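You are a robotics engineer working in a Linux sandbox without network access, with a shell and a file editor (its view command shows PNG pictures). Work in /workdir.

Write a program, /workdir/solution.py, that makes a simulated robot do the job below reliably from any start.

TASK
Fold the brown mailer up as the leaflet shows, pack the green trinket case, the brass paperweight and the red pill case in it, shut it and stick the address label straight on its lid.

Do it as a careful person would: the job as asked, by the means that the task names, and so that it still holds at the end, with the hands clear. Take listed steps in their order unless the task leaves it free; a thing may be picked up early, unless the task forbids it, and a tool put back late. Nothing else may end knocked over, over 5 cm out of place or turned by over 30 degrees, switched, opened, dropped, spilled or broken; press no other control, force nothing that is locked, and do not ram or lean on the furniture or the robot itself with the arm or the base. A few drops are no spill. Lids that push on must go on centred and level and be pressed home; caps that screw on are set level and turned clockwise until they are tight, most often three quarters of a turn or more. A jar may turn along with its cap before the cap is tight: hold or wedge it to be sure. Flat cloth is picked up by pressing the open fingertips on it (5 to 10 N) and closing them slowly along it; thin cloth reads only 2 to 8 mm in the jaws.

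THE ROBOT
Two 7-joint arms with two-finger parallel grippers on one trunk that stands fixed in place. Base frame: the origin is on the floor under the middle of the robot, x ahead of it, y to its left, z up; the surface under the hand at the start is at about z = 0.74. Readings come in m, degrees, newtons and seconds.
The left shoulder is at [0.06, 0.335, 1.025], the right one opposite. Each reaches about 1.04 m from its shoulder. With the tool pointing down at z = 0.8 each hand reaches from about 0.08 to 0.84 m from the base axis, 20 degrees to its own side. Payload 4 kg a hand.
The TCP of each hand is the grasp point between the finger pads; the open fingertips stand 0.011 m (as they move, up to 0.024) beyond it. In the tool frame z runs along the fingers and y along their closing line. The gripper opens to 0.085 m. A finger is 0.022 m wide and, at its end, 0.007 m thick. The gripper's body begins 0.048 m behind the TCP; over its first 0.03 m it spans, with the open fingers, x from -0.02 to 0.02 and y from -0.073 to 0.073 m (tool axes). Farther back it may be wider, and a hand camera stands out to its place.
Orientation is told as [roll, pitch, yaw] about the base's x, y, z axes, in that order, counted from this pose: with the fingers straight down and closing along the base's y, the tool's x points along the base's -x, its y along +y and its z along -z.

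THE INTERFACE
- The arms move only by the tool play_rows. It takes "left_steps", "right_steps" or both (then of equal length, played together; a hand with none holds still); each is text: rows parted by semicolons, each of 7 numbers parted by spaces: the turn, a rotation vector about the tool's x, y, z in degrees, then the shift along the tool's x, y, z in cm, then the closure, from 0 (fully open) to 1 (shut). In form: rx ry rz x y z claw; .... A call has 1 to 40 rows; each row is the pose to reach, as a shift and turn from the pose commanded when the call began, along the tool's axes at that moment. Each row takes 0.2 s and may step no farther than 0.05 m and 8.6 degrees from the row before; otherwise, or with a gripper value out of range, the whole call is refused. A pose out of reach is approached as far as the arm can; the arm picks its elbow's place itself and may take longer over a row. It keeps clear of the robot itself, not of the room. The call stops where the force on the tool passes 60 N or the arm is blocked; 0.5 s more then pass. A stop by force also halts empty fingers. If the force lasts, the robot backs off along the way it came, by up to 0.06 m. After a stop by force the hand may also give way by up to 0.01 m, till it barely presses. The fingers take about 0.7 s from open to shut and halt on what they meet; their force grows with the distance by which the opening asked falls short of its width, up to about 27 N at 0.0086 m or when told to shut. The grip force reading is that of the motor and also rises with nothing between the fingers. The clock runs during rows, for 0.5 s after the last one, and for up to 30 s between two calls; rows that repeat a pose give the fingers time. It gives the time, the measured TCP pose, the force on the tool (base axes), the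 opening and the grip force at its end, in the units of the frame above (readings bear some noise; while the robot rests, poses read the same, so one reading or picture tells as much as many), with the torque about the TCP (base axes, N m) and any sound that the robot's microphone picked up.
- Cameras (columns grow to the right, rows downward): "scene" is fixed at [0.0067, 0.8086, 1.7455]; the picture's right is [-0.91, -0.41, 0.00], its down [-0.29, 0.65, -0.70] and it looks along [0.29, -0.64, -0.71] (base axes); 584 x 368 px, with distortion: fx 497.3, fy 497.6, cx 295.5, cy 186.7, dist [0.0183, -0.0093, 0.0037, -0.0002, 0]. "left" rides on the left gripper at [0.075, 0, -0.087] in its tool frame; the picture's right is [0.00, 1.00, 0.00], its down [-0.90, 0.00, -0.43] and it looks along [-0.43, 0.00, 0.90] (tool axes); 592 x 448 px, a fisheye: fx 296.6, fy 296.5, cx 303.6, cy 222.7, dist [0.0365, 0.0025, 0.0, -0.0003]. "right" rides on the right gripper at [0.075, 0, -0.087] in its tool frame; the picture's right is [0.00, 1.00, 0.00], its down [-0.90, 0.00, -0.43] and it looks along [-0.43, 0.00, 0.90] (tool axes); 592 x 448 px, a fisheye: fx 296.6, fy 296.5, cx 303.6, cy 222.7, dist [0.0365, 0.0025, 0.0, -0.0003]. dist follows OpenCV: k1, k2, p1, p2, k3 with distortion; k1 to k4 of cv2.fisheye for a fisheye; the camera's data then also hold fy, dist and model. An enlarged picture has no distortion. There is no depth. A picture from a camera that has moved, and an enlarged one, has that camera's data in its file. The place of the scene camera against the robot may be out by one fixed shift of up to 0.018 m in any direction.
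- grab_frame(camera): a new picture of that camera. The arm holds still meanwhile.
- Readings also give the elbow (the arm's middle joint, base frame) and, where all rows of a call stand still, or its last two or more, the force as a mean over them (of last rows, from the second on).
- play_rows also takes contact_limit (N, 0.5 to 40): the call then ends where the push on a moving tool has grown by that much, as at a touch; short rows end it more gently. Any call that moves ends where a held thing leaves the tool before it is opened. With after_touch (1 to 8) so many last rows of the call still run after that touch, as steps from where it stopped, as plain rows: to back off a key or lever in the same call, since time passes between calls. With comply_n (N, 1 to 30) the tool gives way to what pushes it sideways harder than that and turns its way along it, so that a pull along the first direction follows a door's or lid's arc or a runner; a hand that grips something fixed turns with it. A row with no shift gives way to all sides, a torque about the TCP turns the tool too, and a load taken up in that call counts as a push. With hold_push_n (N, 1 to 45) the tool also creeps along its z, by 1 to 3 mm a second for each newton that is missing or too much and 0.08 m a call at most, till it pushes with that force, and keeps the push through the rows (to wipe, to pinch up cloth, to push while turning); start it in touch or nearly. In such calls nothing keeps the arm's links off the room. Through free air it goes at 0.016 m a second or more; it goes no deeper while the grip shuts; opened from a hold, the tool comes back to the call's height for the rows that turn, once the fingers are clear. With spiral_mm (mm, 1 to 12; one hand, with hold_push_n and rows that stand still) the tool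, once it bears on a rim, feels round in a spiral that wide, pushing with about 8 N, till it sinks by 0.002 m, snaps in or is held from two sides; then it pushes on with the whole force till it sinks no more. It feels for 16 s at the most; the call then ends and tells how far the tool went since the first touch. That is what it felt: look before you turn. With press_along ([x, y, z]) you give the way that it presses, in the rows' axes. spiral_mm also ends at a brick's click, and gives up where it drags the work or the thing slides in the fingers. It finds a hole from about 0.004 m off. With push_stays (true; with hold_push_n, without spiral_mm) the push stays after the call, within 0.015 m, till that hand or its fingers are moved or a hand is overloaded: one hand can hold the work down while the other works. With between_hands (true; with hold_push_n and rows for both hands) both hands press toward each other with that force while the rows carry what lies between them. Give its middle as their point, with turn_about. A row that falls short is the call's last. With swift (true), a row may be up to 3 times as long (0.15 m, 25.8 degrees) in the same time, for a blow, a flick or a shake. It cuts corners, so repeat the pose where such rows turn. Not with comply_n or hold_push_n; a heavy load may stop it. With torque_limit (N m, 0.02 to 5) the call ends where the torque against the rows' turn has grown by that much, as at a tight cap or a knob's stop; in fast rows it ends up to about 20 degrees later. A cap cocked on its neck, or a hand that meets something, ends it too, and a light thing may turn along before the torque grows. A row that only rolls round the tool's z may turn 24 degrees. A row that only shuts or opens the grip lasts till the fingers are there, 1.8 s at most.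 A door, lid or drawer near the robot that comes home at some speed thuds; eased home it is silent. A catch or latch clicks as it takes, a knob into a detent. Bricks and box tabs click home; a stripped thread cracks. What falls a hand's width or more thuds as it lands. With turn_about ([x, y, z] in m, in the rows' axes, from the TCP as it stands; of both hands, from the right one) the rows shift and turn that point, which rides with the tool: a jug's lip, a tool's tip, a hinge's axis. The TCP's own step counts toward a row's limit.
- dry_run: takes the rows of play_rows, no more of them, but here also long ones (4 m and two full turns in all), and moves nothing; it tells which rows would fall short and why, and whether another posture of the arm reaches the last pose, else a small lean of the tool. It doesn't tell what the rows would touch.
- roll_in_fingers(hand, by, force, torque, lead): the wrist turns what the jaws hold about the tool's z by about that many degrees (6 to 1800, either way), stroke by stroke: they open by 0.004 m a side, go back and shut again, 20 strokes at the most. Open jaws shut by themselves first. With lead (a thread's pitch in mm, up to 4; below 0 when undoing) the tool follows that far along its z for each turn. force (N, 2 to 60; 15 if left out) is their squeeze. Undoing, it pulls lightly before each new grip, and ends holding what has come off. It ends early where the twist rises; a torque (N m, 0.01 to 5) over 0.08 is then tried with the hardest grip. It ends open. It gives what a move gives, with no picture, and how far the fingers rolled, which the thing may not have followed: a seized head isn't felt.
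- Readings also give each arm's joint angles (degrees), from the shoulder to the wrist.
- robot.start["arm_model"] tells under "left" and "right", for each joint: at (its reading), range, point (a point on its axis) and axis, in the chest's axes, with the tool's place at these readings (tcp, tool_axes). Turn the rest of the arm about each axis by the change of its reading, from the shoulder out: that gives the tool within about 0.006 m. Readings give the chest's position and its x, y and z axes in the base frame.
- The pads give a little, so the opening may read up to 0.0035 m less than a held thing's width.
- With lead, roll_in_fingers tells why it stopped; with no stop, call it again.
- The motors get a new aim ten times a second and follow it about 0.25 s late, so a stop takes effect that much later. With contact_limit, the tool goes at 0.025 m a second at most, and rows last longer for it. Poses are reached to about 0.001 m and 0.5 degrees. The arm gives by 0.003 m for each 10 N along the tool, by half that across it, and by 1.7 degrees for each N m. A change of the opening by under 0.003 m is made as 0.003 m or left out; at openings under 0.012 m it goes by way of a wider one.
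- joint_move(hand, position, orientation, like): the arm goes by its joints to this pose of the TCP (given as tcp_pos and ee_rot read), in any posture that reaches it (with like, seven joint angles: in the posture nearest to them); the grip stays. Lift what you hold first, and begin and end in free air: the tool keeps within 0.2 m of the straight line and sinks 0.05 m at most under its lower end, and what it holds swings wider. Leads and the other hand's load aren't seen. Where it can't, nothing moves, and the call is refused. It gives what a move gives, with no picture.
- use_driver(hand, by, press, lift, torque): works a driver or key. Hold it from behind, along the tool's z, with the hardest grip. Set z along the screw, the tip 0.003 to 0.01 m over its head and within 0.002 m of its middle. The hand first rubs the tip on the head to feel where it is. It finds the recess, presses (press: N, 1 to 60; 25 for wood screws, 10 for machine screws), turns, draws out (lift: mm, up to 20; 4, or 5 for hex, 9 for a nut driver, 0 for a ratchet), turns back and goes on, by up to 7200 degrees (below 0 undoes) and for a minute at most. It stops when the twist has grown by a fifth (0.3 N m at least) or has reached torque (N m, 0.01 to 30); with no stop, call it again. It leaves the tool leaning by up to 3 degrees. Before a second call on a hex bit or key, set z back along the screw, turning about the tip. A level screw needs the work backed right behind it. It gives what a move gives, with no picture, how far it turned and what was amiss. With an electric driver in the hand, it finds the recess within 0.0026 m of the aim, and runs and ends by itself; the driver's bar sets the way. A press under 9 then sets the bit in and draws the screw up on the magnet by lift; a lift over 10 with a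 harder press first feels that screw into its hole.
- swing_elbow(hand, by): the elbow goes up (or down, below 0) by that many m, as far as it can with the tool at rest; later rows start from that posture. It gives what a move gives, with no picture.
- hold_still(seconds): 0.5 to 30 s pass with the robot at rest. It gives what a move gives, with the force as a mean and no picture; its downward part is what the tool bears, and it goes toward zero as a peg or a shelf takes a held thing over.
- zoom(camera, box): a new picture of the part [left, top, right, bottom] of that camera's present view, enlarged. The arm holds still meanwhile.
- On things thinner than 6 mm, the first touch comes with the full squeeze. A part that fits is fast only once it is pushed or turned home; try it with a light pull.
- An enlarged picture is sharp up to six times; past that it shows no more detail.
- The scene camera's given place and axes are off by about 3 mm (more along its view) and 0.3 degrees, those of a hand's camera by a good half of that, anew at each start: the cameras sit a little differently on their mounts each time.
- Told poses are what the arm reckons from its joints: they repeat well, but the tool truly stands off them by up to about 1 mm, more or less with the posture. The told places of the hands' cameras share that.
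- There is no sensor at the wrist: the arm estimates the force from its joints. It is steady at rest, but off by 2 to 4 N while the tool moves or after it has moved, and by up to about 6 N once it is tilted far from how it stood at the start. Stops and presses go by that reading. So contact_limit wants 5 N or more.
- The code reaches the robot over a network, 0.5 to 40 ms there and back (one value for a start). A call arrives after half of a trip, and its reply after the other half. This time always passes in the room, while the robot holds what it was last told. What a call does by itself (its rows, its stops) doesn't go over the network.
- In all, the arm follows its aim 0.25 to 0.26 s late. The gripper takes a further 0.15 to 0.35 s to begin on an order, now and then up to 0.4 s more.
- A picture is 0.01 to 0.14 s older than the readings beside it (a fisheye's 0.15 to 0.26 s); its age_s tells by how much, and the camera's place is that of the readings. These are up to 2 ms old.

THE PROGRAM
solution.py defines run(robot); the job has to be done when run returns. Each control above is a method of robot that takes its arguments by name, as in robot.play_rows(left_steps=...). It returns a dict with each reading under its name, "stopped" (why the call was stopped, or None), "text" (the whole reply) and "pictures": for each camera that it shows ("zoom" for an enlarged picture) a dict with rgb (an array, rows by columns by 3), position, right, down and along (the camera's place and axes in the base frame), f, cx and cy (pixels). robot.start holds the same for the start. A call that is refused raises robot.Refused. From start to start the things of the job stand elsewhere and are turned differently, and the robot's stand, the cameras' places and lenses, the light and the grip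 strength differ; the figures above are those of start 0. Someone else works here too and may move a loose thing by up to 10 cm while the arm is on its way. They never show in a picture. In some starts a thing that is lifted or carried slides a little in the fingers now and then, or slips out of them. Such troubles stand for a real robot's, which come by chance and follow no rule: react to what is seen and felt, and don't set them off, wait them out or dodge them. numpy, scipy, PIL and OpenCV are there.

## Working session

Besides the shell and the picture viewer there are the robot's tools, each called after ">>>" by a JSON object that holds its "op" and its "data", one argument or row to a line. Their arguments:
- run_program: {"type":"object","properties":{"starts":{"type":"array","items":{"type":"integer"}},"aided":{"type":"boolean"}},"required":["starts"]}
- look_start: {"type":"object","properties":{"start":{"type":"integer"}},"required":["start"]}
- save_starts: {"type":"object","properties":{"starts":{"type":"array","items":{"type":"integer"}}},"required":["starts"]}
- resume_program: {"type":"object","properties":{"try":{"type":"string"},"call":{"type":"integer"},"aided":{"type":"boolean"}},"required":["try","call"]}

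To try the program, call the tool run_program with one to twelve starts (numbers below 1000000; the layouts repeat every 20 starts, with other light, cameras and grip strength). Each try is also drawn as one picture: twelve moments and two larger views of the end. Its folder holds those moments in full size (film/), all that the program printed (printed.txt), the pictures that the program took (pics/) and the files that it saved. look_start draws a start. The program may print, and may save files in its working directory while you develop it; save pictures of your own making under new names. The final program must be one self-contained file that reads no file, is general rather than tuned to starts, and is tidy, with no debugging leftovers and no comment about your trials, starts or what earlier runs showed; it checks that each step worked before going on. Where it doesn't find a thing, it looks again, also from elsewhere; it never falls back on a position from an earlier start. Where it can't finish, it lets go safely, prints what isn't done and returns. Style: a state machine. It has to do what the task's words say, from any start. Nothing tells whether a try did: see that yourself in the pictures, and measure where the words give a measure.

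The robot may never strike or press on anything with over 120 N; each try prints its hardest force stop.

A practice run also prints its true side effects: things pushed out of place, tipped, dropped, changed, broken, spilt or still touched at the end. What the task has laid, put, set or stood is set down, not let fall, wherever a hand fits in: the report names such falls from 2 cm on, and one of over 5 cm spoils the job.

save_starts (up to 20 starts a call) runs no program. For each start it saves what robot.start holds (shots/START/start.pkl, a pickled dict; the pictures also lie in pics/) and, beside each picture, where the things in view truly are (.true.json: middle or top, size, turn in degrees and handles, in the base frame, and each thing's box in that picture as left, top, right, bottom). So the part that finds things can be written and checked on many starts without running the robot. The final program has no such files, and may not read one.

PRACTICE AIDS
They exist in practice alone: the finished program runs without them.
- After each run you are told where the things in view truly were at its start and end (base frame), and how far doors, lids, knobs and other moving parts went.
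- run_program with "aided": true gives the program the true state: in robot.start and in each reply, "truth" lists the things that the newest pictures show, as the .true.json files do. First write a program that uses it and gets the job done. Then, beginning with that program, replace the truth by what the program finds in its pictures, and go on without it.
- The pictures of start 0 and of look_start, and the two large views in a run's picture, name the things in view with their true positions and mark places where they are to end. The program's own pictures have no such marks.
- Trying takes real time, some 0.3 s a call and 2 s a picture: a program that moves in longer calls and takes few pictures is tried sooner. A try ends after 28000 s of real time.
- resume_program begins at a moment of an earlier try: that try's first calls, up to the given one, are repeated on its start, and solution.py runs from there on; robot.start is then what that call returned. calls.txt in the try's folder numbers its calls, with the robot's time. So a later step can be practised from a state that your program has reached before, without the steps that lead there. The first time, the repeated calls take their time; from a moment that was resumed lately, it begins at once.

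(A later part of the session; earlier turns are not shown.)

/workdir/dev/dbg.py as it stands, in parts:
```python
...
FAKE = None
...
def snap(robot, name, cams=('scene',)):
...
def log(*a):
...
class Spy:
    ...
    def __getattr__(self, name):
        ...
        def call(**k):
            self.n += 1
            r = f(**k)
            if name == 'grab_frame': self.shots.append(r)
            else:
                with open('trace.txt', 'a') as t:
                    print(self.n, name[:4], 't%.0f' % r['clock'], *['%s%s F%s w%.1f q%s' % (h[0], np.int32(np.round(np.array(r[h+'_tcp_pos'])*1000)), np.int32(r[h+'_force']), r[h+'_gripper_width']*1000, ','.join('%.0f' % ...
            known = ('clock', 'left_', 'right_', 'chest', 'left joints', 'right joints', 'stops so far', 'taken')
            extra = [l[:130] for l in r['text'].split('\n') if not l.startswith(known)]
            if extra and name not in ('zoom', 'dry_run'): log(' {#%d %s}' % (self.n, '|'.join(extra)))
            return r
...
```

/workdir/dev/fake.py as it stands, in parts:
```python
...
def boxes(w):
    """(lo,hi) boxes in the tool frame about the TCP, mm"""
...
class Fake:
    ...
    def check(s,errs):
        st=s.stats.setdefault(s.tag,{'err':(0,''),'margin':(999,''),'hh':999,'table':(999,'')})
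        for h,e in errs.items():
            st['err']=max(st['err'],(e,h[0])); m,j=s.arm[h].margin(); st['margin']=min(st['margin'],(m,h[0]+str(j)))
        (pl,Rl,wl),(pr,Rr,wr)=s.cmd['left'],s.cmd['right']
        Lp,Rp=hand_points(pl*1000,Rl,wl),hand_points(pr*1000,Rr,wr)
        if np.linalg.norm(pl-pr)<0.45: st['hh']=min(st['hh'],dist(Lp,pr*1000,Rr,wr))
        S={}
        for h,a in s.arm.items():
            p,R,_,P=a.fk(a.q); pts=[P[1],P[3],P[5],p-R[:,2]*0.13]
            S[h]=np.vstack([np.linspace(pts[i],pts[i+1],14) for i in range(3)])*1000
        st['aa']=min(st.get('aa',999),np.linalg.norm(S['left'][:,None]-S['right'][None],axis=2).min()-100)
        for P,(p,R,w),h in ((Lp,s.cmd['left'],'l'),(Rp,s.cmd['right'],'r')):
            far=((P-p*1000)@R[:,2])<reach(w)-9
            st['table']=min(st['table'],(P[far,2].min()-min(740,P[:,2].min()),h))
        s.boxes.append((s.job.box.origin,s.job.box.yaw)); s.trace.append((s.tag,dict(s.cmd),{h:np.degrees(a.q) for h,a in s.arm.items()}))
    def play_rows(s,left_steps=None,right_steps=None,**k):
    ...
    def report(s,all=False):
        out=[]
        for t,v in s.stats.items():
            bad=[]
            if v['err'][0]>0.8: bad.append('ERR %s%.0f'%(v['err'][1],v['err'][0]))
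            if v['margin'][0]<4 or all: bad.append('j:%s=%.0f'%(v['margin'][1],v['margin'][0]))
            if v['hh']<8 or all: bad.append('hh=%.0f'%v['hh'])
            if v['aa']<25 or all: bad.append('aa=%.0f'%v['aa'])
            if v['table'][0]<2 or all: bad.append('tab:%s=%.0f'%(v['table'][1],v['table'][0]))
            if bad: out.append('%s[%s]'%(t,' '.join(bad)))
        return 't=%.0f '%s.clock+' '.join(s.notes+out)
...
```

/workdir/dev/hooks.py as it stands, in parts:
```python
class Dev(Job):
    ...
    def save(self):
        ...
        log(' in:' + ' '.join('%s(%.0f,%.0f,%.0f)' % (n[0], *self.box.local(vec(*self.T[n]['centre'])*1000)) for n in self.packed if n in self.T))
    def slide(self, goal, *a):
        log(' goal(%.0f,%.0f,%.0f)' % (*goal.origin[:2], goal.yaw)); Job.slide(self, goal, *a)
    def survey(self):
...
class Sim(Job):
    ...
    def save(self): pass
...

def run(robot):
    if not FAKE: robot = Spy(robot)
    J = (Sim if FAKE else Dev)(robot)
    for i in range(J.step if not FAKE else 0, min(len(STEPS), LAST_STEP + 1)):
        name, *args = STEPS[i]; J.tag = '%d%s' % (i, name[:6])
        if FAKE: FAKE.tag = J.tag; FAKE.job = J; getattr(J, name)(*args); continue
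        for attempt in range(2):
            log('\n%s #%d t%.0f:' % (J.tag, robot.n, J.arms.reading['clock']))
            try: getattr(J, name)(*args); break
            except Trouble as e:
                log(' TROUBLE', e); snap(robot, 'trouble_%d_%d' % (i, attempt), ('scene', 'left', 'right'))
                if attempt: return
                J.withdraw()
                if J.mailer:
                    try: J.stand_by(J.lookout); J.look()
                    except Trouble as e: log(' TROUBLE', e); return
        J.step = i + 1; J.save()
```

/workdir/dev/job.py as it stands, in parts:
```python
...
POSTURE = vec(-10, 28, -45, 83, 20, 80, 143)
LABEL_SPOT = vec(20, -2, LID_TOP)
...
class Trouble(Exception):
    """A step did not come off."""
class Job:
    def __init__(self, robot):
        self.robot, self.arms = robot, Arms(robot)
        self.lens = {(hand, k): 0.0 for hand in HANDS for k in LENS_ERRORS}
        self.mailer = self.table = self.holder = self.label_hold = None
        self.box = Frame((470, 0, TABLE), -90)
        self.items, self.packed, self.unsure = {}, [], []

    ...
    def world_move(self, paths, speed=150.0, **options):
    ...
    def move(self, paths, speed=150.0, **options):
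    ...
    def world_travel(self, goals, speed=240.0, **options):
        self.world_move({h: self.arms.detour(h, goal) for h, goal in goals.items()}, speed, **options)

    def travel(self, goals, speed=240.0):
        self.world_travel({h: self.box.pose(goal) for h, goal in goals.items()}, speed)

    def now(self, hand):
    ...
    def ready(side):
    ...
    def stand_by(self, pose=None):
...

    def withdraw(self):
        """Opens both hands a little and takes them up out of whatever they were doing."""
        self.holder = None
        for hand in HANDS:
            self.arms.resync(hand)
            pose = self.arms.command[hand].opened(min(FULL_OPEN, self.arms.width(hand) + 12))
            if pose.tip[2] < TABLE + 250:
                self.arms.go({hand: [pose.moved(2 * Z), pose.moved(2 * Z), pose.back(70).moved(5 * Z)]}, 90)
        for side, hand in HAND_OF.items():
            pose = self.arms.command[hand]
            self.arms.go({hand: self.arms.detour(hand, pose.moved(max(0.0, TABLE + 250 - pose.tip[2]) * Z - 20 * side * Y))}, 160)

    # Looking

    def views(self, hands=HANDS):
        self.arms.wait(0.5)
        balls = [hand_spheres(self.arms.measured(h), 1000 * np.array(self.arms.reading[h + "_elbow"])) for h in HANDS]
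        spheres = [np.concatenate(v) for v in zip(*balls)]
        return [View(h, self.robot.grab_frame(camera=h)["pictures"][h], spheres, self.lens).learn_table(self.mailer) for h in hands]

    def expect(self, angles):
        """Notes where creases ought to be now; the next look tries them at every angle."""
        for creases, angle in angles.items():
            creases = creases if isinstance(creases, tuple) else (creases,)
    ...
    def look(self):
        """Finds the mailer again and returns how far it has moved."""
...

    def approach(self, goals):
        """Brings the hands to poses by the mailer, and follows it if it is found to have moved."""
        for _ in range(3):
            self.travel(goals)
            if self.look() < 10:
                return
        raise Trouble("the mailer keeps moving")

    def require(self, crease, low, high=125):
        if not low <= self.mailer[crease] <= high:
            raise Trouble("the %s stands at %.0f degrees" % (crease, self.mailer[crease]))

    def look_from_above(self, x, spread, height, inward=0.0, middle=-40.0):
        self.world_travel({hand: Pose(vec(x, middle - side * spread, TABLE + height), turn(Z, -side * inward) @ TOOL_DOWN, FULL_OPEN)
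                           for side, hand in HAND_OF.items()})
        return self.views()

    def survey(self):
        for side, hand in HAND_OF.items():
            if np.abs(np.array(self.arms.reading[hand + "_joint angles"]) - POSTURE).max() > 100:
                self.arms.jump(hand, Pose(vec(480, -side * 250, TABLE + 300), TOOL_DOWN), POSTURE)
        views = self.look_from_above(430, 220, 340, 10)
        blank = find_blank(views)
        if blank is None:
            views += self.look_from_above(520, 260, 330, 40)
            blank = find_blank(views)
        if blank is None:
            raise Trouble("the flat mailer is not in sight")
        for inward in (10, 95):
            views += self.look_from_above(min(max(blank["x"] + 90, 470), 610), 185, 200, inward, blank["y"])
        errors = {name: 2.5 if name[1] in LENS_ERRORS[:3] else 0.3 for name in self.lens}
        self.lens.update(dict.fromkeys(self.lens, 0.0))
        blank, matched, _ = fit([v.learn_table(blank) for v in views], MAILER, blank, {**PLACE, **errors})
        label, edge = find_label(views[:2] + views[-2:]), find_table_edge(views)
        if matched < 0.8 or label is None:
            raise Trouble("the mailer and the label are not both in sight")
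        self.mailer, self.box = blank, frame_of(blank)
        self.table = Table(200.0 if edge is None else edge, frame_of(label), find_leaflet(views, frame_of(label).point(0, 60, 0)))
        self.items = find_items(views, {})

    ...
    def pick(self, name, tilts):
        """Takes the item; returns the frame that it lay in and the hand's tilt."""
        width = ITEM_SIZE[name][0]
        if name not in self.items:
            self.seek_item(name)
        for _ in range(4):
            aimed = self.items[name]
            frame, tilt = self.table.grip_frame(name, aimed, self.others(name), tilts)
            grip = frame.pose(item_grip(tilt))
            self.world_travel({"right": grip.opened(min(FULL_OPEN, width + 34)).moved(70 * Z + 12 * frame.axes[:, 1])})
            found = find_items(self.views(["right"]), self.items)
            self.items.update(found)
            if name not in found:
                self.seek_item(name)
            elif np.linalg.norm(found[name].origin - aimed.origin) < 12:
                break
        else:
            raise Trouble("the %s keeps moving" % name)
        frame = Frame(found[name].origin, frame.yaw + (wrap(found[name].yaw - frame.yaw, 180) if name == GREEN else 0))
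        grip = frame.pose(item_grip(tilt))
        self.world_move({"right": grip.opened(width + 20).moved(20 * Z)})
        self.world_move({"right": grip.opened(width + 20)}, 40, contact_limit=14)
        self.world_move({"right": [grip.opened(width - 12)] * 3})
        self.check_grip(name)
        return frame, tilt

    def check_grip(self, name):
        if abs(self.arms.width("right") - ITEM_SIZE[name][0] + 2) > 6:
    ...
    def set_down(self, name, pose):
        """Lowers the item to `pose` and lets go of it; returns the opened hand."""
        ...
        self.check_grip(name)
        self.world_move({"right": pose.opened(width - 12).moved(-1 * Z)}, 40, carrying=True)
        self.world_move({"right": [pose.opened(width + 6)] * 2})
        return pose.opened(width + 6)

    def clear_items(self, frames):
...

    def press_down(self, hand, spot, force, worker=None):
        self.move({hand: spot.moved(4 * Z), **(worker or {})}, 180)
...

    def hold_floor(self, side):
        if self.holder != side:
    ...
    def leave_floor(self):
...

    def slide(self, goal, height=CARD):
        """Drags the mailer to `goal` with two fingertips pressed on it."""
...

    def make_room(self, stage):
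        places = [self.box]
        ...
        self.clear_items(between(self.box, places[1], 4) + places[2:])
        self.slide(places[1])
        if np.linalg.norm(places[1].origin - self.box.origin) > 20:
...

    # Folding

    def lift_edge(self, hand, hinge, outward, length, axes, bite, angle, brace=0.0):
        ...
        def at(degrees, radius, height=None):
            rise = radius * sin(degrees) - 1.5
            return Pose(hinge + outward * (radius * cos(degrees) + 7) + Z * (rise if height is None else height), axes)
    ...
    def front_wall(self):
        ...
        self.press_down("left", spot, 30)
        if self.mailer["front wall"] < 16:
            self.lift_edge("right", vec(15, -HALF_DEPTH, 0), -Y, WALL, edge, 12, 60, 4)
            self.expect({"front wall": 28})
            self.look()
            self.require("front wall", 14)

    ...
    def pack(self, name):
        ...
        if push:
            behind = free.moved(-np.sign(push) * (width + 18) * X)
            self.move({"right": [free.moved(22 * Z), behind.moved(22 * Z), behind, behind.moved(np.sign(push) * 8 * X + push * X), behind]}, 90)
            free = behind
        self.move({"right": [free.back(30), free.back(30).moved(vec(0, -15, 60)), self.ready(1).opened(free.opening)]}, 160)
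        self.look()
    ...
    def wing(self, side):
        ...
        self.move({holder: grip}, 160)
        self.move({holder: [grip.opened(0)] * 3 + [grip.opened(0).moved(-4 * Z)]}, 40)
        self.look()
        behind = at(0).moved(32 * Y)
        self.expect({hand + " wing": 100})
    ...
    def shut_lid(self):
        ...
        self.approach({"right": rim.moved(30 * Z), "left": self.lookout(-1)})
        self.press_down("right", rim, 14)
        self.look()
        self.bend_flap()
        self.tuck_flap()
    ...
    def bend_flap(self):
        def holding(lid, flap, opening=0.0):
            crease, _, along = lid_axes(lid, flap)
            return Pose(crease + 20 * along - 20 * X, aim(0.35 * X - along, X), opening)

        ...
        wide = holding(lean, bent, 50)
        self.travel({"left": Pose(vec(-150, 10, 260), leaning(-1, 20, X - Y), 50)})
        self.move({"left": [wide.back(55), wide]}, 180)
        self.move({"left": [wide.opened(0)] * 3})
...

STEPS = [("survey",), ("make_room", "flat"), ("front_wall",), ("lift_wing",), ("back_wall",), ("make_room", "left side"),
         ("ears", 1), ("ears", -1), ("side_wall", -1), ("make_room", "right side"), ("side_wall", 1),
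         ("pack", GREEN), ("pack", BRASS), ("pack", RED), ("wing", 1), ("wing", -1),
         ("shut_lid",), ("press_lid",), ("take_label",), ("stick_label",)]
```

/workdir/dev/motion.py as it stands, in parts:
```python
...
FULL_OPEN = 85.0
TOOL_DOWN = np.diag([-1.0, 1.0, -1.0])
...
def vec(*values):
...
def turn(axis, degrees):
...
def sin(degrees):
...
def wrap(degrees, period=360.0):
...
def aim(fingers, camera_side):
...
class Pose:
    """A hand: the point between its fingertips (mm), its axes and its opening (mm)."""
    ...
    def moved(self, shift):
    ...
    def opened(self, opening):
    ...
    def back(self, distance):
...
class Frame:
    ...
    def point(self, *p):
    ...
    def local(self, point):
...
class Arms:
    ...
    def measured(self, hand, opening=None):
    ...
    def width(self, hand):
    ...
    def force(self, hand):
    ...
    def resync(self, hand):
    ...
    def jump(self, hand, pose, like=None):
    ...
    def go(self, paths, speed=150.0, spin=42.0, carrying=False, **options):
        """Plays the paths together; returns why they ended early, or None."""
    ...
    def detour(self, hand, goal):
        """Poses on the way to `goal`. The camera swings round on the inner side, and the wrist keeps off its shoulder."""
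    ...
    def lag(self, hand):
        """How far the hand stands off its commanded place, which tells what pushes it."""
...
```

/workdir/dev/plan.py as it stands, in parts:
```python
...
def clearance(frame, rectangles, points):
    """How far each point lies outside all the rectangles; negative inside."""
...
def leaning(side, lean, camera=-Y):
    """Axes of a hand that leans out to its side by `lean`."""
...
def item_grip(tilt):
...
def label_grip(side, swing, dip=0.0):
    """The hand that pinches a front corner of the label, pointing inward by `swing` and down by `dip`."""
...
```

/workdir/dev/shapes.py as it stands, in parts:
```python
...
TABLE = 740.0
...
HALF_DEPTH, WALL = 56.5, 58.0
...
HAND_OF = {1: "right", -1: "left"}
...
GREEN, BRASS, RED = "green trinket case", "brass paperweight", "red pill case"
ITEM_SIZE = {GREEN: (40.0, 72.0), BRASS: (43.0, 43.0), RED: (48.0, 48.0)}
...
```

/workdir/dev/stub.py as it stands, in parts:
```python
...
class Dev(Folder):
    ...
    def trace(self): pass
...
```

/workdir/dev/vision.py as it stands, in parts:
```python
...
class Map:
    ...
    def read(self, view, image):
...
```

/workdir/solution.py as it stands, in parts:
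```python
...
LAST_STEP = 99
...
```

```bash
cd /workdir; python3 - <<'E'
p='dev/job.py'; s=open(p).read()
def rep(a,b,cnt=1):
    global s
    assert s.count(a)>=1,a
    s=s.replace(a,b) if cnt==0 else s.replace(a,b,cnt)
def between(a,b,new):
    global s
    i=s.index(a); j=s.index(b,i); s=s[:i]+new+s[j:]

rep("self.mailer = self.table = self.holder = self.label_hold = None","self.mailer = self.table = self.holder = self.held = self.label_hold = None")
rep('''        self.world_move({h: self.arms.detour(h, goal) for h, goal in goals.items()}, speed, **options)
''','''        self.world_move({h: self.arms.detour(h, goal) for h, goal in goals.items()}, speed, **options)
        for hand in goals:
            if np.linalg.norm(self.arms.lag(hand)) > 4 and np.linalg.norm(self.arms.force(hand)) < 6:
                self.arms.resync(hand)
''')
between('    def withdraw(self):','    # Looking','''    def withdraw(self):
        """Takes both hands up out of whatever they were doing; only the label stays in the fingers."""
        self.holder = None
        for side, hand in HAND_OF.items():
            pose, now = self.arms.command[hand], self.arms.measured(hand)
            keeps = self.label_hold and self.label_hold[0] == side
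            now = now.opened(0 if keeps else min(FULL_OPEN, max(pose.opening, now.opening + 12)))
            if now.tip[2] < TABLE + 250:
                self.arms.go({hand: [now.moved(2 * Z), now.moved(2 * Z), now.back(70).moved(5 * Z)]}, 90)
        for side, hand in HAND_OF.items():
            pose = self.arms.command[hand]
            self.arms.go({hand: self.arms.detour(hand, pose.moved(max(0.0, TABLE + 270 - pose.tip[2]) * Z - 20 * side * Y))}, 160)

    def untwist(self, limit):
        """Gives an arm whose joints are far from the usual posture that posture again, high above the table."""
        for side, hand in HAND_OF.items():
            if np.abs(np.array(self.arms.reading[hand + "_joint angles"]) - POSTURE).max() > limit:
                high = Pose(vec(470, -side * 270, TABLE + 330), TOOL_DOWN, self.arms.command[hand].opening)
                if self.mailer:
                    self.arms.go({hand: self.arms.detour(hand, Pose(high.tip, self.arms.command[hand].axes, high.opening))}, 200)
                self.arms.jump(hand, high, POSTURE)

''')
rep('''        for side, hand in HAND_OF.items():
            if np.abs(np.array(self.arms.reading[hand + "_joint angles"]) - POSTURE).max() > 100:
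                self.arms.jump(hand, Pose(vec(480, -side * 250, TABLE + 300), TOOL_DOWN), POSTURE)
        views =''','''        self.untwist(100)
        views =''')
between('    def approach(self, goals):','    def require(','''    def watch(self, tolerance=12.0):
        if self.look() > tolerance:
            raise Trouble("the mailer has moved")

    def approach(self, goals):
        self.travel(goals)
        self.watch(20)

''')
between('    def press_down(','    def hold_floor','''    def press_down(self, hand, spot, force):
        self.move({hand: spot.moved(4 * Z)}, 160)
        self.move({hand: spot.moved(-(2.5 + force / 2.1) * Z)}, 40)
        self.watch(8)

''')
between('    def slide(self','    def make_room','''    def carry_along(self, goal, poses):
        """Moves the hands as if they were fixed to the mailer while it goes to `goal`."""
        self.world_move({h: [f.pose(p) for f in between(self.box, goal, 4)[1:]] for h, p in poses.items()}, 80, spin=20)
        self.mailer.update(x=goal.origin[0], y=goal.origin[1], yaw=goal.yaw)
        self.box = goal

    def slide_flat(self, goal):
        """Two shut fingers in opposite inner corners of the outline take the blank along between them."""
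        def corners(gap, height):
            return {hand: Pose(vec(side * (163.5 + gap), side * (65 + gap), height), turn(X, 3 * side - 3) @ aim(-Z, -side * X))
                    for side, hand in HAND_OF.items()}

        self.approach(corners(5, 110))
        self.move(corners(5, 30))
        self.watch(8)
        self.move(corners(5, 0), 60)
        self.move(corners(0.8, 0), 30)
        self.carry_along(goal, corners(0.8, 0))
        self.move({h: [p, p.moved(110 * Z)] for h, p in corners(5, 2).items()})

    def slide_raised(self, goal):
        """The right hand takes the mailer along by its front wall."""
        grip = Pose(vec(28, -HALF_DEPTH, 36), aim(-Z, -X), 34)
        self.leave_floor()
        self.approach({"right": grip.moved(85 * Z), "left": self.ready(-1).moved(vec(-45, 0, 50))})
        self.move({"right": [grip, grip.opened(0), grip.opened(0)]}, 120)
        if not 0.8 < self.arms.width("right") < 6:
            raise Trouble("the front wall is not in the fingers")
        self.carry_along(goal, {"right": grip.opened(0), "left": self.now("left")})
        self.move({"right": [grip, grip, grip.moved(85 * Z)]}, 120)

''')
between('''        self.slide(places[1])''','    # Folding','''        for _ in range(3):
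            if np.linalg.norm(places[1].origin - self.box.origin) < 9 and abs(wrap(places[1].yaw - self.box.yaw)) < 3:
                return
            if self.mailer["front wall"] < 8:
                self.slide_flat(places[1])
            elif self.mailer["front wall"] > 75:
                self.slide_raised(places[1])
            else:
                return
            self.look()
        raise Trouble("the mailer does not slide")

''')
rep("rise = radius * sin(degrees) - 1.5","rise = (length - 3) * sin(degrees) - 1.5")
rep("edge, 12, 60, 4)","edge, 12, 68, 4)")
rep('''self.expect({"front wall": 28})
            self.look()
            self.require("front wall", 14)''','''self.expect({"front wall": 24})
            self.watch()
            self.require("front wall", 10)''')
rep('''if self.mailer["front wall"] < 16:''','''if self.mailer["front wall"] < 10:''')
rep('''            behind = free.moved(-np.sign(push) * (width + 18) * X)
            self.move({"right": [free.moved(22 * Z), behind.moved(22 * Z), behind, behind.moved(np.sign(push) * 8 * X + push * X), behind]}, 90)
            free = behind
''','''            behind = free.moved(-np.sign(push) * (width / 2 + 15) * X).opened(0)
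            self.move({"right": [free.moved(22 * Z)] + [behind.moved(22 * Z)] * 3 + [behind, behind.moved((np.sign(push) * 6 + push) * X), behind]}, 90)
            free = behind
''')
rep("return Pose(crease + 20 * along - 20 * X, aim(0.35 * X - along, X), opening)","return Pose(crease + 20 * along - 40 * X, aim(-along, X), opening)")
rep('''self.travel({"left": Pose(vec(-150, 10, 260), leaning(-1, 20, X - Y), 50)})
        self.move({"left": [wide.back(55), wide]}, 180)''','''self.travel({"left": Pose(vec(-150, 10, 250), leaning(-1, 10, X - Y), 50)})
        self.move({"left": [wide.back(42), wide]}, 180)''')
rep('''        self.press_down("right", rim, 14)
        self.look()
''','''        self.press_down("right", rim, 14)
''')
rep('''        self.move({holder: [grip.opened(0)] * 3 + [grip.opened(0).moved(-4 * Z)]}, 40)
        self.look()
''','''        self.move({holder: [grip.opened(0)] * 3 + [grip.opened(0).moved(-4 * Z)]}, 40)
        self.watch()
''')
# items: remember what is held
rep('''        self.check_grip(name)
        return frame, tilt
''','''        self.check_grip(name)
        self.held = name, frame.pose(item_grip(tilt))
        return frame, tilt
''')
rep('''        self.world_move({"right": [pose.opened(width + 6)] * 2})
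        return pose.opened(width + 6)
''','''        self.held = None
        self.world_move({"right": [pose.opened(width + 6)] * 2})
        return pose.opened(width + 6)

    def put_back(self):
        """Returns the item in the right hand to where it lay, or notes where it was lost."""
        (name, grip), pose = self.held, self.arms.command["right"]
        self.held, grip = None, grip.opened(pose.opening)
        if abs(self.arms.width("right") - ITEM_SIZE[name][0] + 2) > 6:
            self.items[name] = Frame((*pose.tip[:2], TABLE), self.items[name].yaw)
            return
        if clearance(self.box, [(-190, -110, 190, 110)], pose.tip)[0] < 0:
            over = pose.moved((TABLE + 82 - pose.tip[2]) * Z)
            self.world_move({"right": [over, over.moved(self.box.point(265, -25, 82) - over.tip)]}, 120, carrying=True)
        self.world_travel({"right": grip.moved(28 * Z)}, 180, carrying=True)
        self.set_down(name, grip)
''')
i=s.index('\n\nSTEPS = [')
s=s[:i]+'''
    # After a step has failed

    def recover(self, stage):
        if self.held:
            self.put_back()
        self.withdraw()
        self.untwist(75)
        if self.mailer is None:
            return
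        try:
            if not self.label_hold:
                self.stand_by(self.lookout)
            self.look()
        except Trouble:
            self.look_from_above(430, 220, 340, 10, self.box.origin[1])
            self.look()
        if stage:
            self.make_room(stage)

    def give_up(self):
        if self.held:
            self.put_back()
        if self.label_hold:
            side, swing = self.label_hold
            low = label_grip(side, swing, 25).moved(LABEL_SPOT + 22 * Z)
            self.withdraw()
            self.travel({HAND_OF[side]: low.moved(60 * Z)})
            self.move({HAND_OF[side]: low}, 60)
            self.label_hold = None
        self.withdraw()


# Each state: its action and arguments, the stage whose work place it needs, and the next state.
STATES = {
    "find the things": (Job.survey, (), None, "lay the blank out"),
    "lay the blank out": (Job.make_room, ("flat",), None, "raise the front wall"),
    "raise the front wall": (Job.front_wall, (), "flat", "lift a wing"),
    "lift a wing": (Job.lift_wing, (), "flat", "raise the back wall"),
    "raise the back wall": (Job.back_wall, (), "flat", "make room on the left"),
    "make room on the left": (Job.make_room, ("left side",), None, "fold the right ears in"),
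    "fold the right ears in": (Job.ears, (1,), "left side", "fold the left ears in"),
    "fold the left ears in": (Job.ears, (-1,), "left side", "lock the left wall"),
    "lock the left wall": (Job.side_wall, (-1,), "left side", "make room on the right"),
    "make room on the right": (Job.make_room, ("right side",), None, "lock the right wall"),
    "lock the right wall": (Job.side_wall, (1,), "right side", "pack the trinket case"),
    "pack the trinket case": (Job.pack, (GREEN,), "right side", "pack the paperweight"),
    "pack the paperweight": (Job.pack, (BRASS,), "right side", "pack the pill case"),
    "pack the pill case": (Job.pack, (RED,), "right side", "fold the right wing"),
    "fold the right wing": (Job.wing, (1,), "right side", "fold the left wing"),
    "fold the left wing": (Job.wing, (-1,), "right side", "tuck the flap in"),
    "tuck the flap in": (Job.shut_lid, (), None, "press the lid home"),
    "press the lid home": (Job.press_lid, (), None, "take the label"),
    "take the label": (Job.take_label, (), None, "stick the label on"),
    "stick the label on": (Job.stick_label, (), None, "done")}
'''
open(p,'w').write(s)

p='dev/hooks.py'; s=open(p).read()
between('    def slide(self, goal, *a):\n        log(','    def survey','''    def carry_along(self, goal, *a):
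        log(' goal(%.0f,%.0f,%.0f)' % (*goal.origin[:2], goal.yaw)); Job.carry_along(self, goal, *a)
''')
between('    def slide(self, goal, *a):\n        FAKE','\n\ndef run','''    def carry_along(self, goal, *a):
        FAKE.notes.append('(%.0f,%.0f,%.0f)' % (*goal.origin[:2], goal.yaw)); Job.carry_along(self, goal, *a)
''')
s=s[:s.index('def run(robot)')]+'''def run(robot):
    if not FAKE: robot = Spy(robot)
    J = (Sim if FAKE else Dev)(robot); names = list(STATES)
    i = 0 if FAKE else J.step; fails = {}; upset = False
    while i < min(len(names), LAST_STEP + 1):
        action, args, stage, nxt = STATES[names[i]]; J.tag = '%d%s' % (i, action.__name__[:6]); action = getattr(J, action.__name__)
        if FAKE: FAKE.tag = J.tag; FAKE.job = J; action(*args); i += 1; continue
        log('\\n%s #%d t%.0f:' % (J.tag, robot.n, J.arms.reading['clock']))
        try:
            if upset: J.recover(stage); log(' RECOVERED')
            upset = False; action(*args); i = J.step = i + 1; J.save()
        except (Trouble, robot.Refused) as e:
            fails[i] = fails.get(i, 0) + 1; upset = True
            log(' TROUBLE', str(e)[:70]); snap(robot, 'trouble_%d_%d' % (i, fails[i]), ('scene', 'left', 'right'))
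            if fails[i] >= 3: J.give_up(); return
'''
open(p,'w').write(s)
p='dev/dbg.py'; s=open(p).read()
rep("extra = [l[:130] for l","extra = [re.sub(r'stopped in row (\\d+) \\((.).*held thing.*', r'lost\\2\\1', l).replace('out of reach, approached as far as the arm can', 'OOR').replace(' (1 is at the shoulder)', '')[:130] for l")
open(p,'w').write(s)
p='dev/fake.py'; s=open(p).read()
rep("        s.trace.append(" if 0 else "        s.boxes.append(","""        if s.job.table and 'label' not in s.job.tag and 'take' not in s.tag:
            for P in (Lp,Rp):
                Q=s.job.table.label.local(P)
                for lo,hi in (((-40,8,0),(40,138,88)),((-30,-42,73),(30,42,77))):
                    st['disp']=min(st.get('disp',999),np.linalg.norm(np.maximum(np.maximum(np.array(lo)-Q,Q-hi),0),axis=1).min())
        s.boxes.append(""")
rep("            if bad: out","            if v.get('disp',99)<15: bad.append('disp=%.0f'%v['disp'])\n            if bad: out")
open(p,'w').write(s)
E
python3 dev/build.py; dev/F
```

```text
0 t=464 (460,-70,-87) (510,-90,-87) 8side_w[disp=13] 15wing[j:l7=3]
1 t=461 (470,-60,-87) (510,-90,-87) 8side_w[disp=6] 14wing[j:l7=3] 15wing[j:l7=3]
2 t=466 (460,-60,-87) (510,-90,-87) 15wing[j:l7=3]
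3 t=475 (450,-210,-94) (510,-120,-87) (520,-70,-87) 15wing[j:l7=3]
4 t=466 (470,-60,-87) (510,-90,-87) 14wing[j:l7=2] 15wing[j:l7=3]
5 t=464 (480,-60,-87) (520,-110,-87) 8side_w[disp=5] 15wing[j:l7=3]
6 t=474 (450,-50,-87) (500,-160,-87) (520,-70,-87) 15wing[j:l7=3 disp=9]
7 t=474 (480,-60,-87) (500,-140,-87) (520,-70,-87) 15wing[j:l7=3]
8 t=467 (460,-60,-87) (510,-90,-87) 14wing[j:l7=2] 15wing[j:l7=3]
9 t=460 (480,-60,-87) (510,-90,-87) 14wing[j:l7=2] 15wing[j:l7=3]
10 t=476 (470,-60,-87) (490,-170,-87) (520,-70,-87) 14wing[j:l7=2] 15wing[j:l7=3]
11 t=470 (480,-110,-87) (480,-180,-80) (520,-110,-87) 6ears[j:r7=1] 14wing[j:l7=3] 15wing[j:l7=2]
12 t=472 (480,-60,-87) (510,-150,-87) (520,-70,-87) 14wing[j:l7=3] 15wing[j:l7=3 disp=13]
13 t=461 (480,-60,-87) (510,-90,-87) 14wing[j:l7=2] 15wing[j:l7=3]
14 t=462 (480,-60,-87) (510,-90,-87) 14wing[j:l7=2] 15wing[j:l7=3]
15 t=474 (470,-60,-87) (510,-140,-87) (520,-70,-87) 14wing[j:l7=3] 15wing[j:l7=3]
16 t=473 (470,-60,-87) (510,-160,-87) (520,-70,-87) 6ears[j:r7=4] 15wing[j:l7=3]
17 t=470 (470,-60,-87) (510,-160,-87) (520,-70,-87) 8side_w[disp=9] 15wing[j:l7=3]
18 t=462 (480,-60,-87) (510,-90,-87) 14wing[j:l7=4] 15wing[j:l7=3]
19 t=475 (460,-70,-94) (490,-170,-80) (520,-70,-87) 6ears[j:r7=1] 14wing[j:l7=3] 15wing[j:l7=3 disp=9]
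```

```bash
cd /workdir; wc -l dev/*.py
```

```text
    11 dev/Q.py
    13 dev/base.py
    10 dev/build.py
    20 dev/cam.py
    36 dev/dbg.py
    49 dev/e1.py
   158 dev/fake.py
   457 dev/fold.py
   457 dev/fold_old.py
    91 dev/hooks.py
   733 dev/job.py
     6 dev/lay.py
    17 dev/mont.py
   224 dev/motion.py
   126 dev/plan.py
    21 dev/plot_lay.py
   113 dev/shapes.py
    60 dev/stub.py
    60 dev/stub_old.py
    17 dev/sweep.py
    13 dev/t1.py
    14 dev/t2.py
    16 dev/t3.py
    15 dev/t4.py
    23 dev/t5.py
    22 dev/tr.py
   352 dev/vision.py
    42 dev/vt.py
  3176 total
```

```bash
cd /workdir; cat dev/motion.py
```

```text
import math
import re
import cv2
import numpy as np
from scipy.spatial.transform import Rotation

HANDS = ("left", "right")
FULL_OPEN = 85.0
TOOL_DOWN = np.diag([-1.0, 1.0, -1.0])
X, Y, Z = np.eye(3)
SHOULDER = {"left": np.array([60.0, 335.0, 1025.0]), "right": np.array([60.0, -335.0, 1025.0])}
WRIST_LENGTH, NEAREST_WRIST = 310.0, 275.0


def vec(*values):
    return np.array(values, float)


def unit(v):
    v = np.asarray(v, float)
    return v / np.linalg.norm(v)


def turn(axis, degrees):
    return cv2.Rodrigues(unit(axis) * math.radians(degrees))[0]


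def rotvec(matrix):
    return Rotation.from_matrix(matrix).as_rotvec(degrees=True)


def sin(degrees):
    return math.sin(math.radians(degrees))


def cos(degrees):
    return math.cos(math.radians(degrees))


def wrap(degrees, period=360.0):
    return (degrees + period / 2) % period - period / 2


def aim(fingers, camera_side):
    z = unit(fingers)
    x = unit(np.asarray(camera_side, float) - np.dot(camera_side, z) * z)
    return np.column_stack([x, np.cross(z, x), z])


def finger_reach(opening):
    return math.sqrt(57.5 ** 2 - (opening / 2 - 5.5) ** 2) - 33.2


class Pose:
    """A hand: the point between its fingertips (mm), its axes and its opening (mm)."""

    def __init__(self, tip, axes, opening=0.0):
        self.tip, self.axes, self.opening = np.array(tip, float), np.array(axes, float), float(opening)

    @property
    def tcp(self):
        return self.tip - self.axes[:, 2] * finger_reach(max(self.opening, 0.0))

    def moved(self, shift):
        return Pose(self.tip + shift, self.axes, self.opening)

    def opened(self, opening):
        return Pose(self.tip, self.axes, opening)

    def back(self, distance):
        return self.moved(-distance * self.axes[:, 2])

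    def turned(self, point, axis, degrees):
        r = turn(axis, degrees)
        return Pose(point + r @ (self.tip - point), r @ self.axes, self.opening)

    def toward(self, other, share):
        r = Rotation.from_rotvec(rotvec(other.axes @ self.axes.T) * share, degrees=True).as_matrix()
        return Pose(self.tip + share * (other.tip - self.tip), r @ self.axes,
                    self.opening + share * (other.opening - self.opening))


class Frame:
    def __init__(self, origin, yaw):
        self.origin, self.yaw, self.axes = np.array(origin, float), float(yaw), turn(Z, yaw)

    def point(self, *p):
        return self.origin + self.axes @ np.ravel(p)

    def local(self, point):
        return (np.asarray(point) - self.origin) @ self.axes

    def pose(self, pose):
        return Pose(self.point(pose.tip), self.axes @ pose.axes, pose.opening)

    def local_pose(self, pose):
        return Pose(self.local(pose.tip), self.axes.T @ pose.axes, pose.opening)


def wrist_offset(hand, pose):
    return pose.tcp - WRIST_LENGTH * pose.axes[:, 2] - SHOULDER[hand]


def oriented(hand, tip, fingers, inward, opening=0.0):
    """The pose whose camera is turned by `inward` from its own shoulder toward the other arm; the wrist allows 0 to 300."""
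    home = unit((SHOULDER[hand] - tip) * (1, 1, 0))
    camera = turn(Z, inward if hand == "left" else -inward) @ home
    halfway = unit(unit(fingers) - Z)
    return Pose(tip, aim(fingers, camera - 2 * (camera @ halfway) * halfway), opening)


def inwardness(hand, pose):
    plain = oriented(hand, pose.tip, pose.axes[:, 2], 0).axes
    roll = math.degrees(math.atan2(pose.axes[:, 0] @ plain[:, 1], pose.axes[:, 0] @ plain[:, 0]))
    return wrap((-roll if hand == "left" else roll) - 120) + 120


class Arms:
    def __init__(self, robot):
        self.robot = robot
        self.reading = robot.start
        self.clicks = 0
        self.command = {hand: self.measured(hand) for hand in HANDS}

    def measured(self, hand, opening=None):
        r = self.reading
        axes = Rotation.from_euler("xyz", r[hand + "_ee_rot"], degrees=True).as_matrix() @ TOOL_DOWN
        if opening is None:
            opening = min(self.width(hand), FULL_OPEN)
        return Pose(np.array(r[hand + "_tcp_pos"]) * 1000 + axes[:, 2] * finger_reach(opening), axes, opening)

    def width(self, hand):
        return self.reading[hand + "_gripper_width"] * 1000

    def force(self, hand):
        return np.array(self.reading[hand + "_force"], float)

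    def resync(self, hand):
        self.command[hand] = self.measured(hand, self.command[hand].opening)

    def jump(self, hand, pose, like=None):
        pose = pose.opened(self.command[hand].opening)
        angles = Rotation.from_matrix(pose.axes @ TOOL_DOWN).as_euler("xyz", degrees=True)
        extra = {} if like is None else {"like": [float(a) for a in like]}
        self.reading = self.robot.joint_move(hand=hand, position=(pose.tcp / 1000).tolist(),
                                             orientation=angles.tolist(), **extra)
        self.command[hand] = pose

    @staticmethod
    def text(start, rows):
        out = []
        for row in rows:
            shift = (row.tcp - start.tcp) @ start.axes / 10
            claw = min(1.0, max(0.0, 1 - row.opening / FULL_OPEN))
            out.append(" ".join("%.4f" % v for v in (*rotvec(start.axes.T @ row.axes), *shift, claw)))
        return "; ".join(out)

    def rows(self, paths, speed, spin):
        count = max(len(p) for p in paths.values())
        paths = {h: [self.command[h]] + list(p) + [p[-1]] * (count - len(p)) for h, p in paths.items()}
        rows = {h: [] for h in paths}
        for i in range(count):
            steps = 1
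            for p in paths.values():
                a, b = p[i], p[i + 1]
                steps = max(steps, np.linalg.norm(b.tip - a.tip) / (0.2 * speed),
                            np.linalg.norm(b.tcp - a.tcp) / 42,
                            np.linalg.norm(rotvec(b.axes @ a.axes.T)) / (0.2 * spin),
                            abs(b.opening - a.opening) / 25)
            steps = math.ceil(steps - 1e-6)
            for h, p in paths.items():
                rows[h] += [p[i].toward(p[i + 1], (k + 1) / steps) for k in range(steps)]
        return rows

    def go(self, paths, speed=150.0, spin=42.0, carrying=False, **options):
        """Plays the paths together; returns why they ended early, or None."""
        rows = self.rows({h: p if isinstance(p, list) else [p] for h, p in paths.items()}, speed, spin)
        done, total = 0, len(next(iter(rows.values())))
        while done < total:
            batch = {h: r[done:done + 40] for h, r in rows.items()}
            steps = {h + "_steps": self.text(self.command[h], r) for h, r in batch.items()}
            self.reading = self.robot.play_rows(**steps, **options)
            text = self.reading["text"]
            self.clicks += sum(line.count("click") for line in text.split("\n") if line.startswith("heard"))
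            halted = self.reading["stopped"]
            self.command.update({h: r[-1] for h, r in batch.items()})
            done += 40
            for h in batch:
                if h + " hand out of reach" in text and not halted:
                    goal = self.command[h]
                    self.resync(h)
                    turned = np.linalg.norm(rotvec(goal.axes @ self.command[h].axes.T))
                    if max(np.linalg.norm(goal.tip - self.command[h].tip), 2 * turned) > 6 + speed / 10:
                        return "out of reach"
            if halted:
                row = re.search(r"stopped in row (\d+)", text)
                row = int(row.group(1)) if row else 40
                left_over = {h: rows[h][done - 41 + row:] if h in rows else [self.command[h]] for h in HANDS}
                for h in HANDS:
                    self.command[h] = self.measured(h, left_over[h][0].opening if left_over[h] else self.command[h].opening)
                if carrying or "left the tool" not in text:
                    return halted
                rows = self.rows(left_over, 200.0, 42.0)
                done, total = 0, len(rows["left"])
        return None

    def detour(self, hand, goal):
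        """Poses on the way to `goal`. The camera swings round on the inner side, and the wrist keeps off its shoulder."""
        start = self.command[hand]
        ends = np.array([[*p.tip, *p.axes[:, 2], inwardness(hand, p), p.opening] for p in (start, goal)])
        poses = []
        for row in np.linspace(*ends, 9)[1:-1]:
            pose = oriented(hand, row[:3], row[3:6], *row[6:])
            wrist = wrist_offset(hand, pose)
            need = math.sqrt(max(0.0, NEAREST_WRIST ** 2 - wrist[1] ** 2 - wrist[2] ** 2))
            poses.append(pose.moved(X * (max(0.0, need - wrist[0]) if need else 0.0)))
        return poses + [goal]

    def wait(self, seconds):
        self.reading = self.robot.hold_still(seconds=seconds)

    def lag(self, hand):
        """How far the hand stands off its commanded place, which tells what pushes it."""
        return self.measured(hand).tcp - self.command[hand].tcp
```

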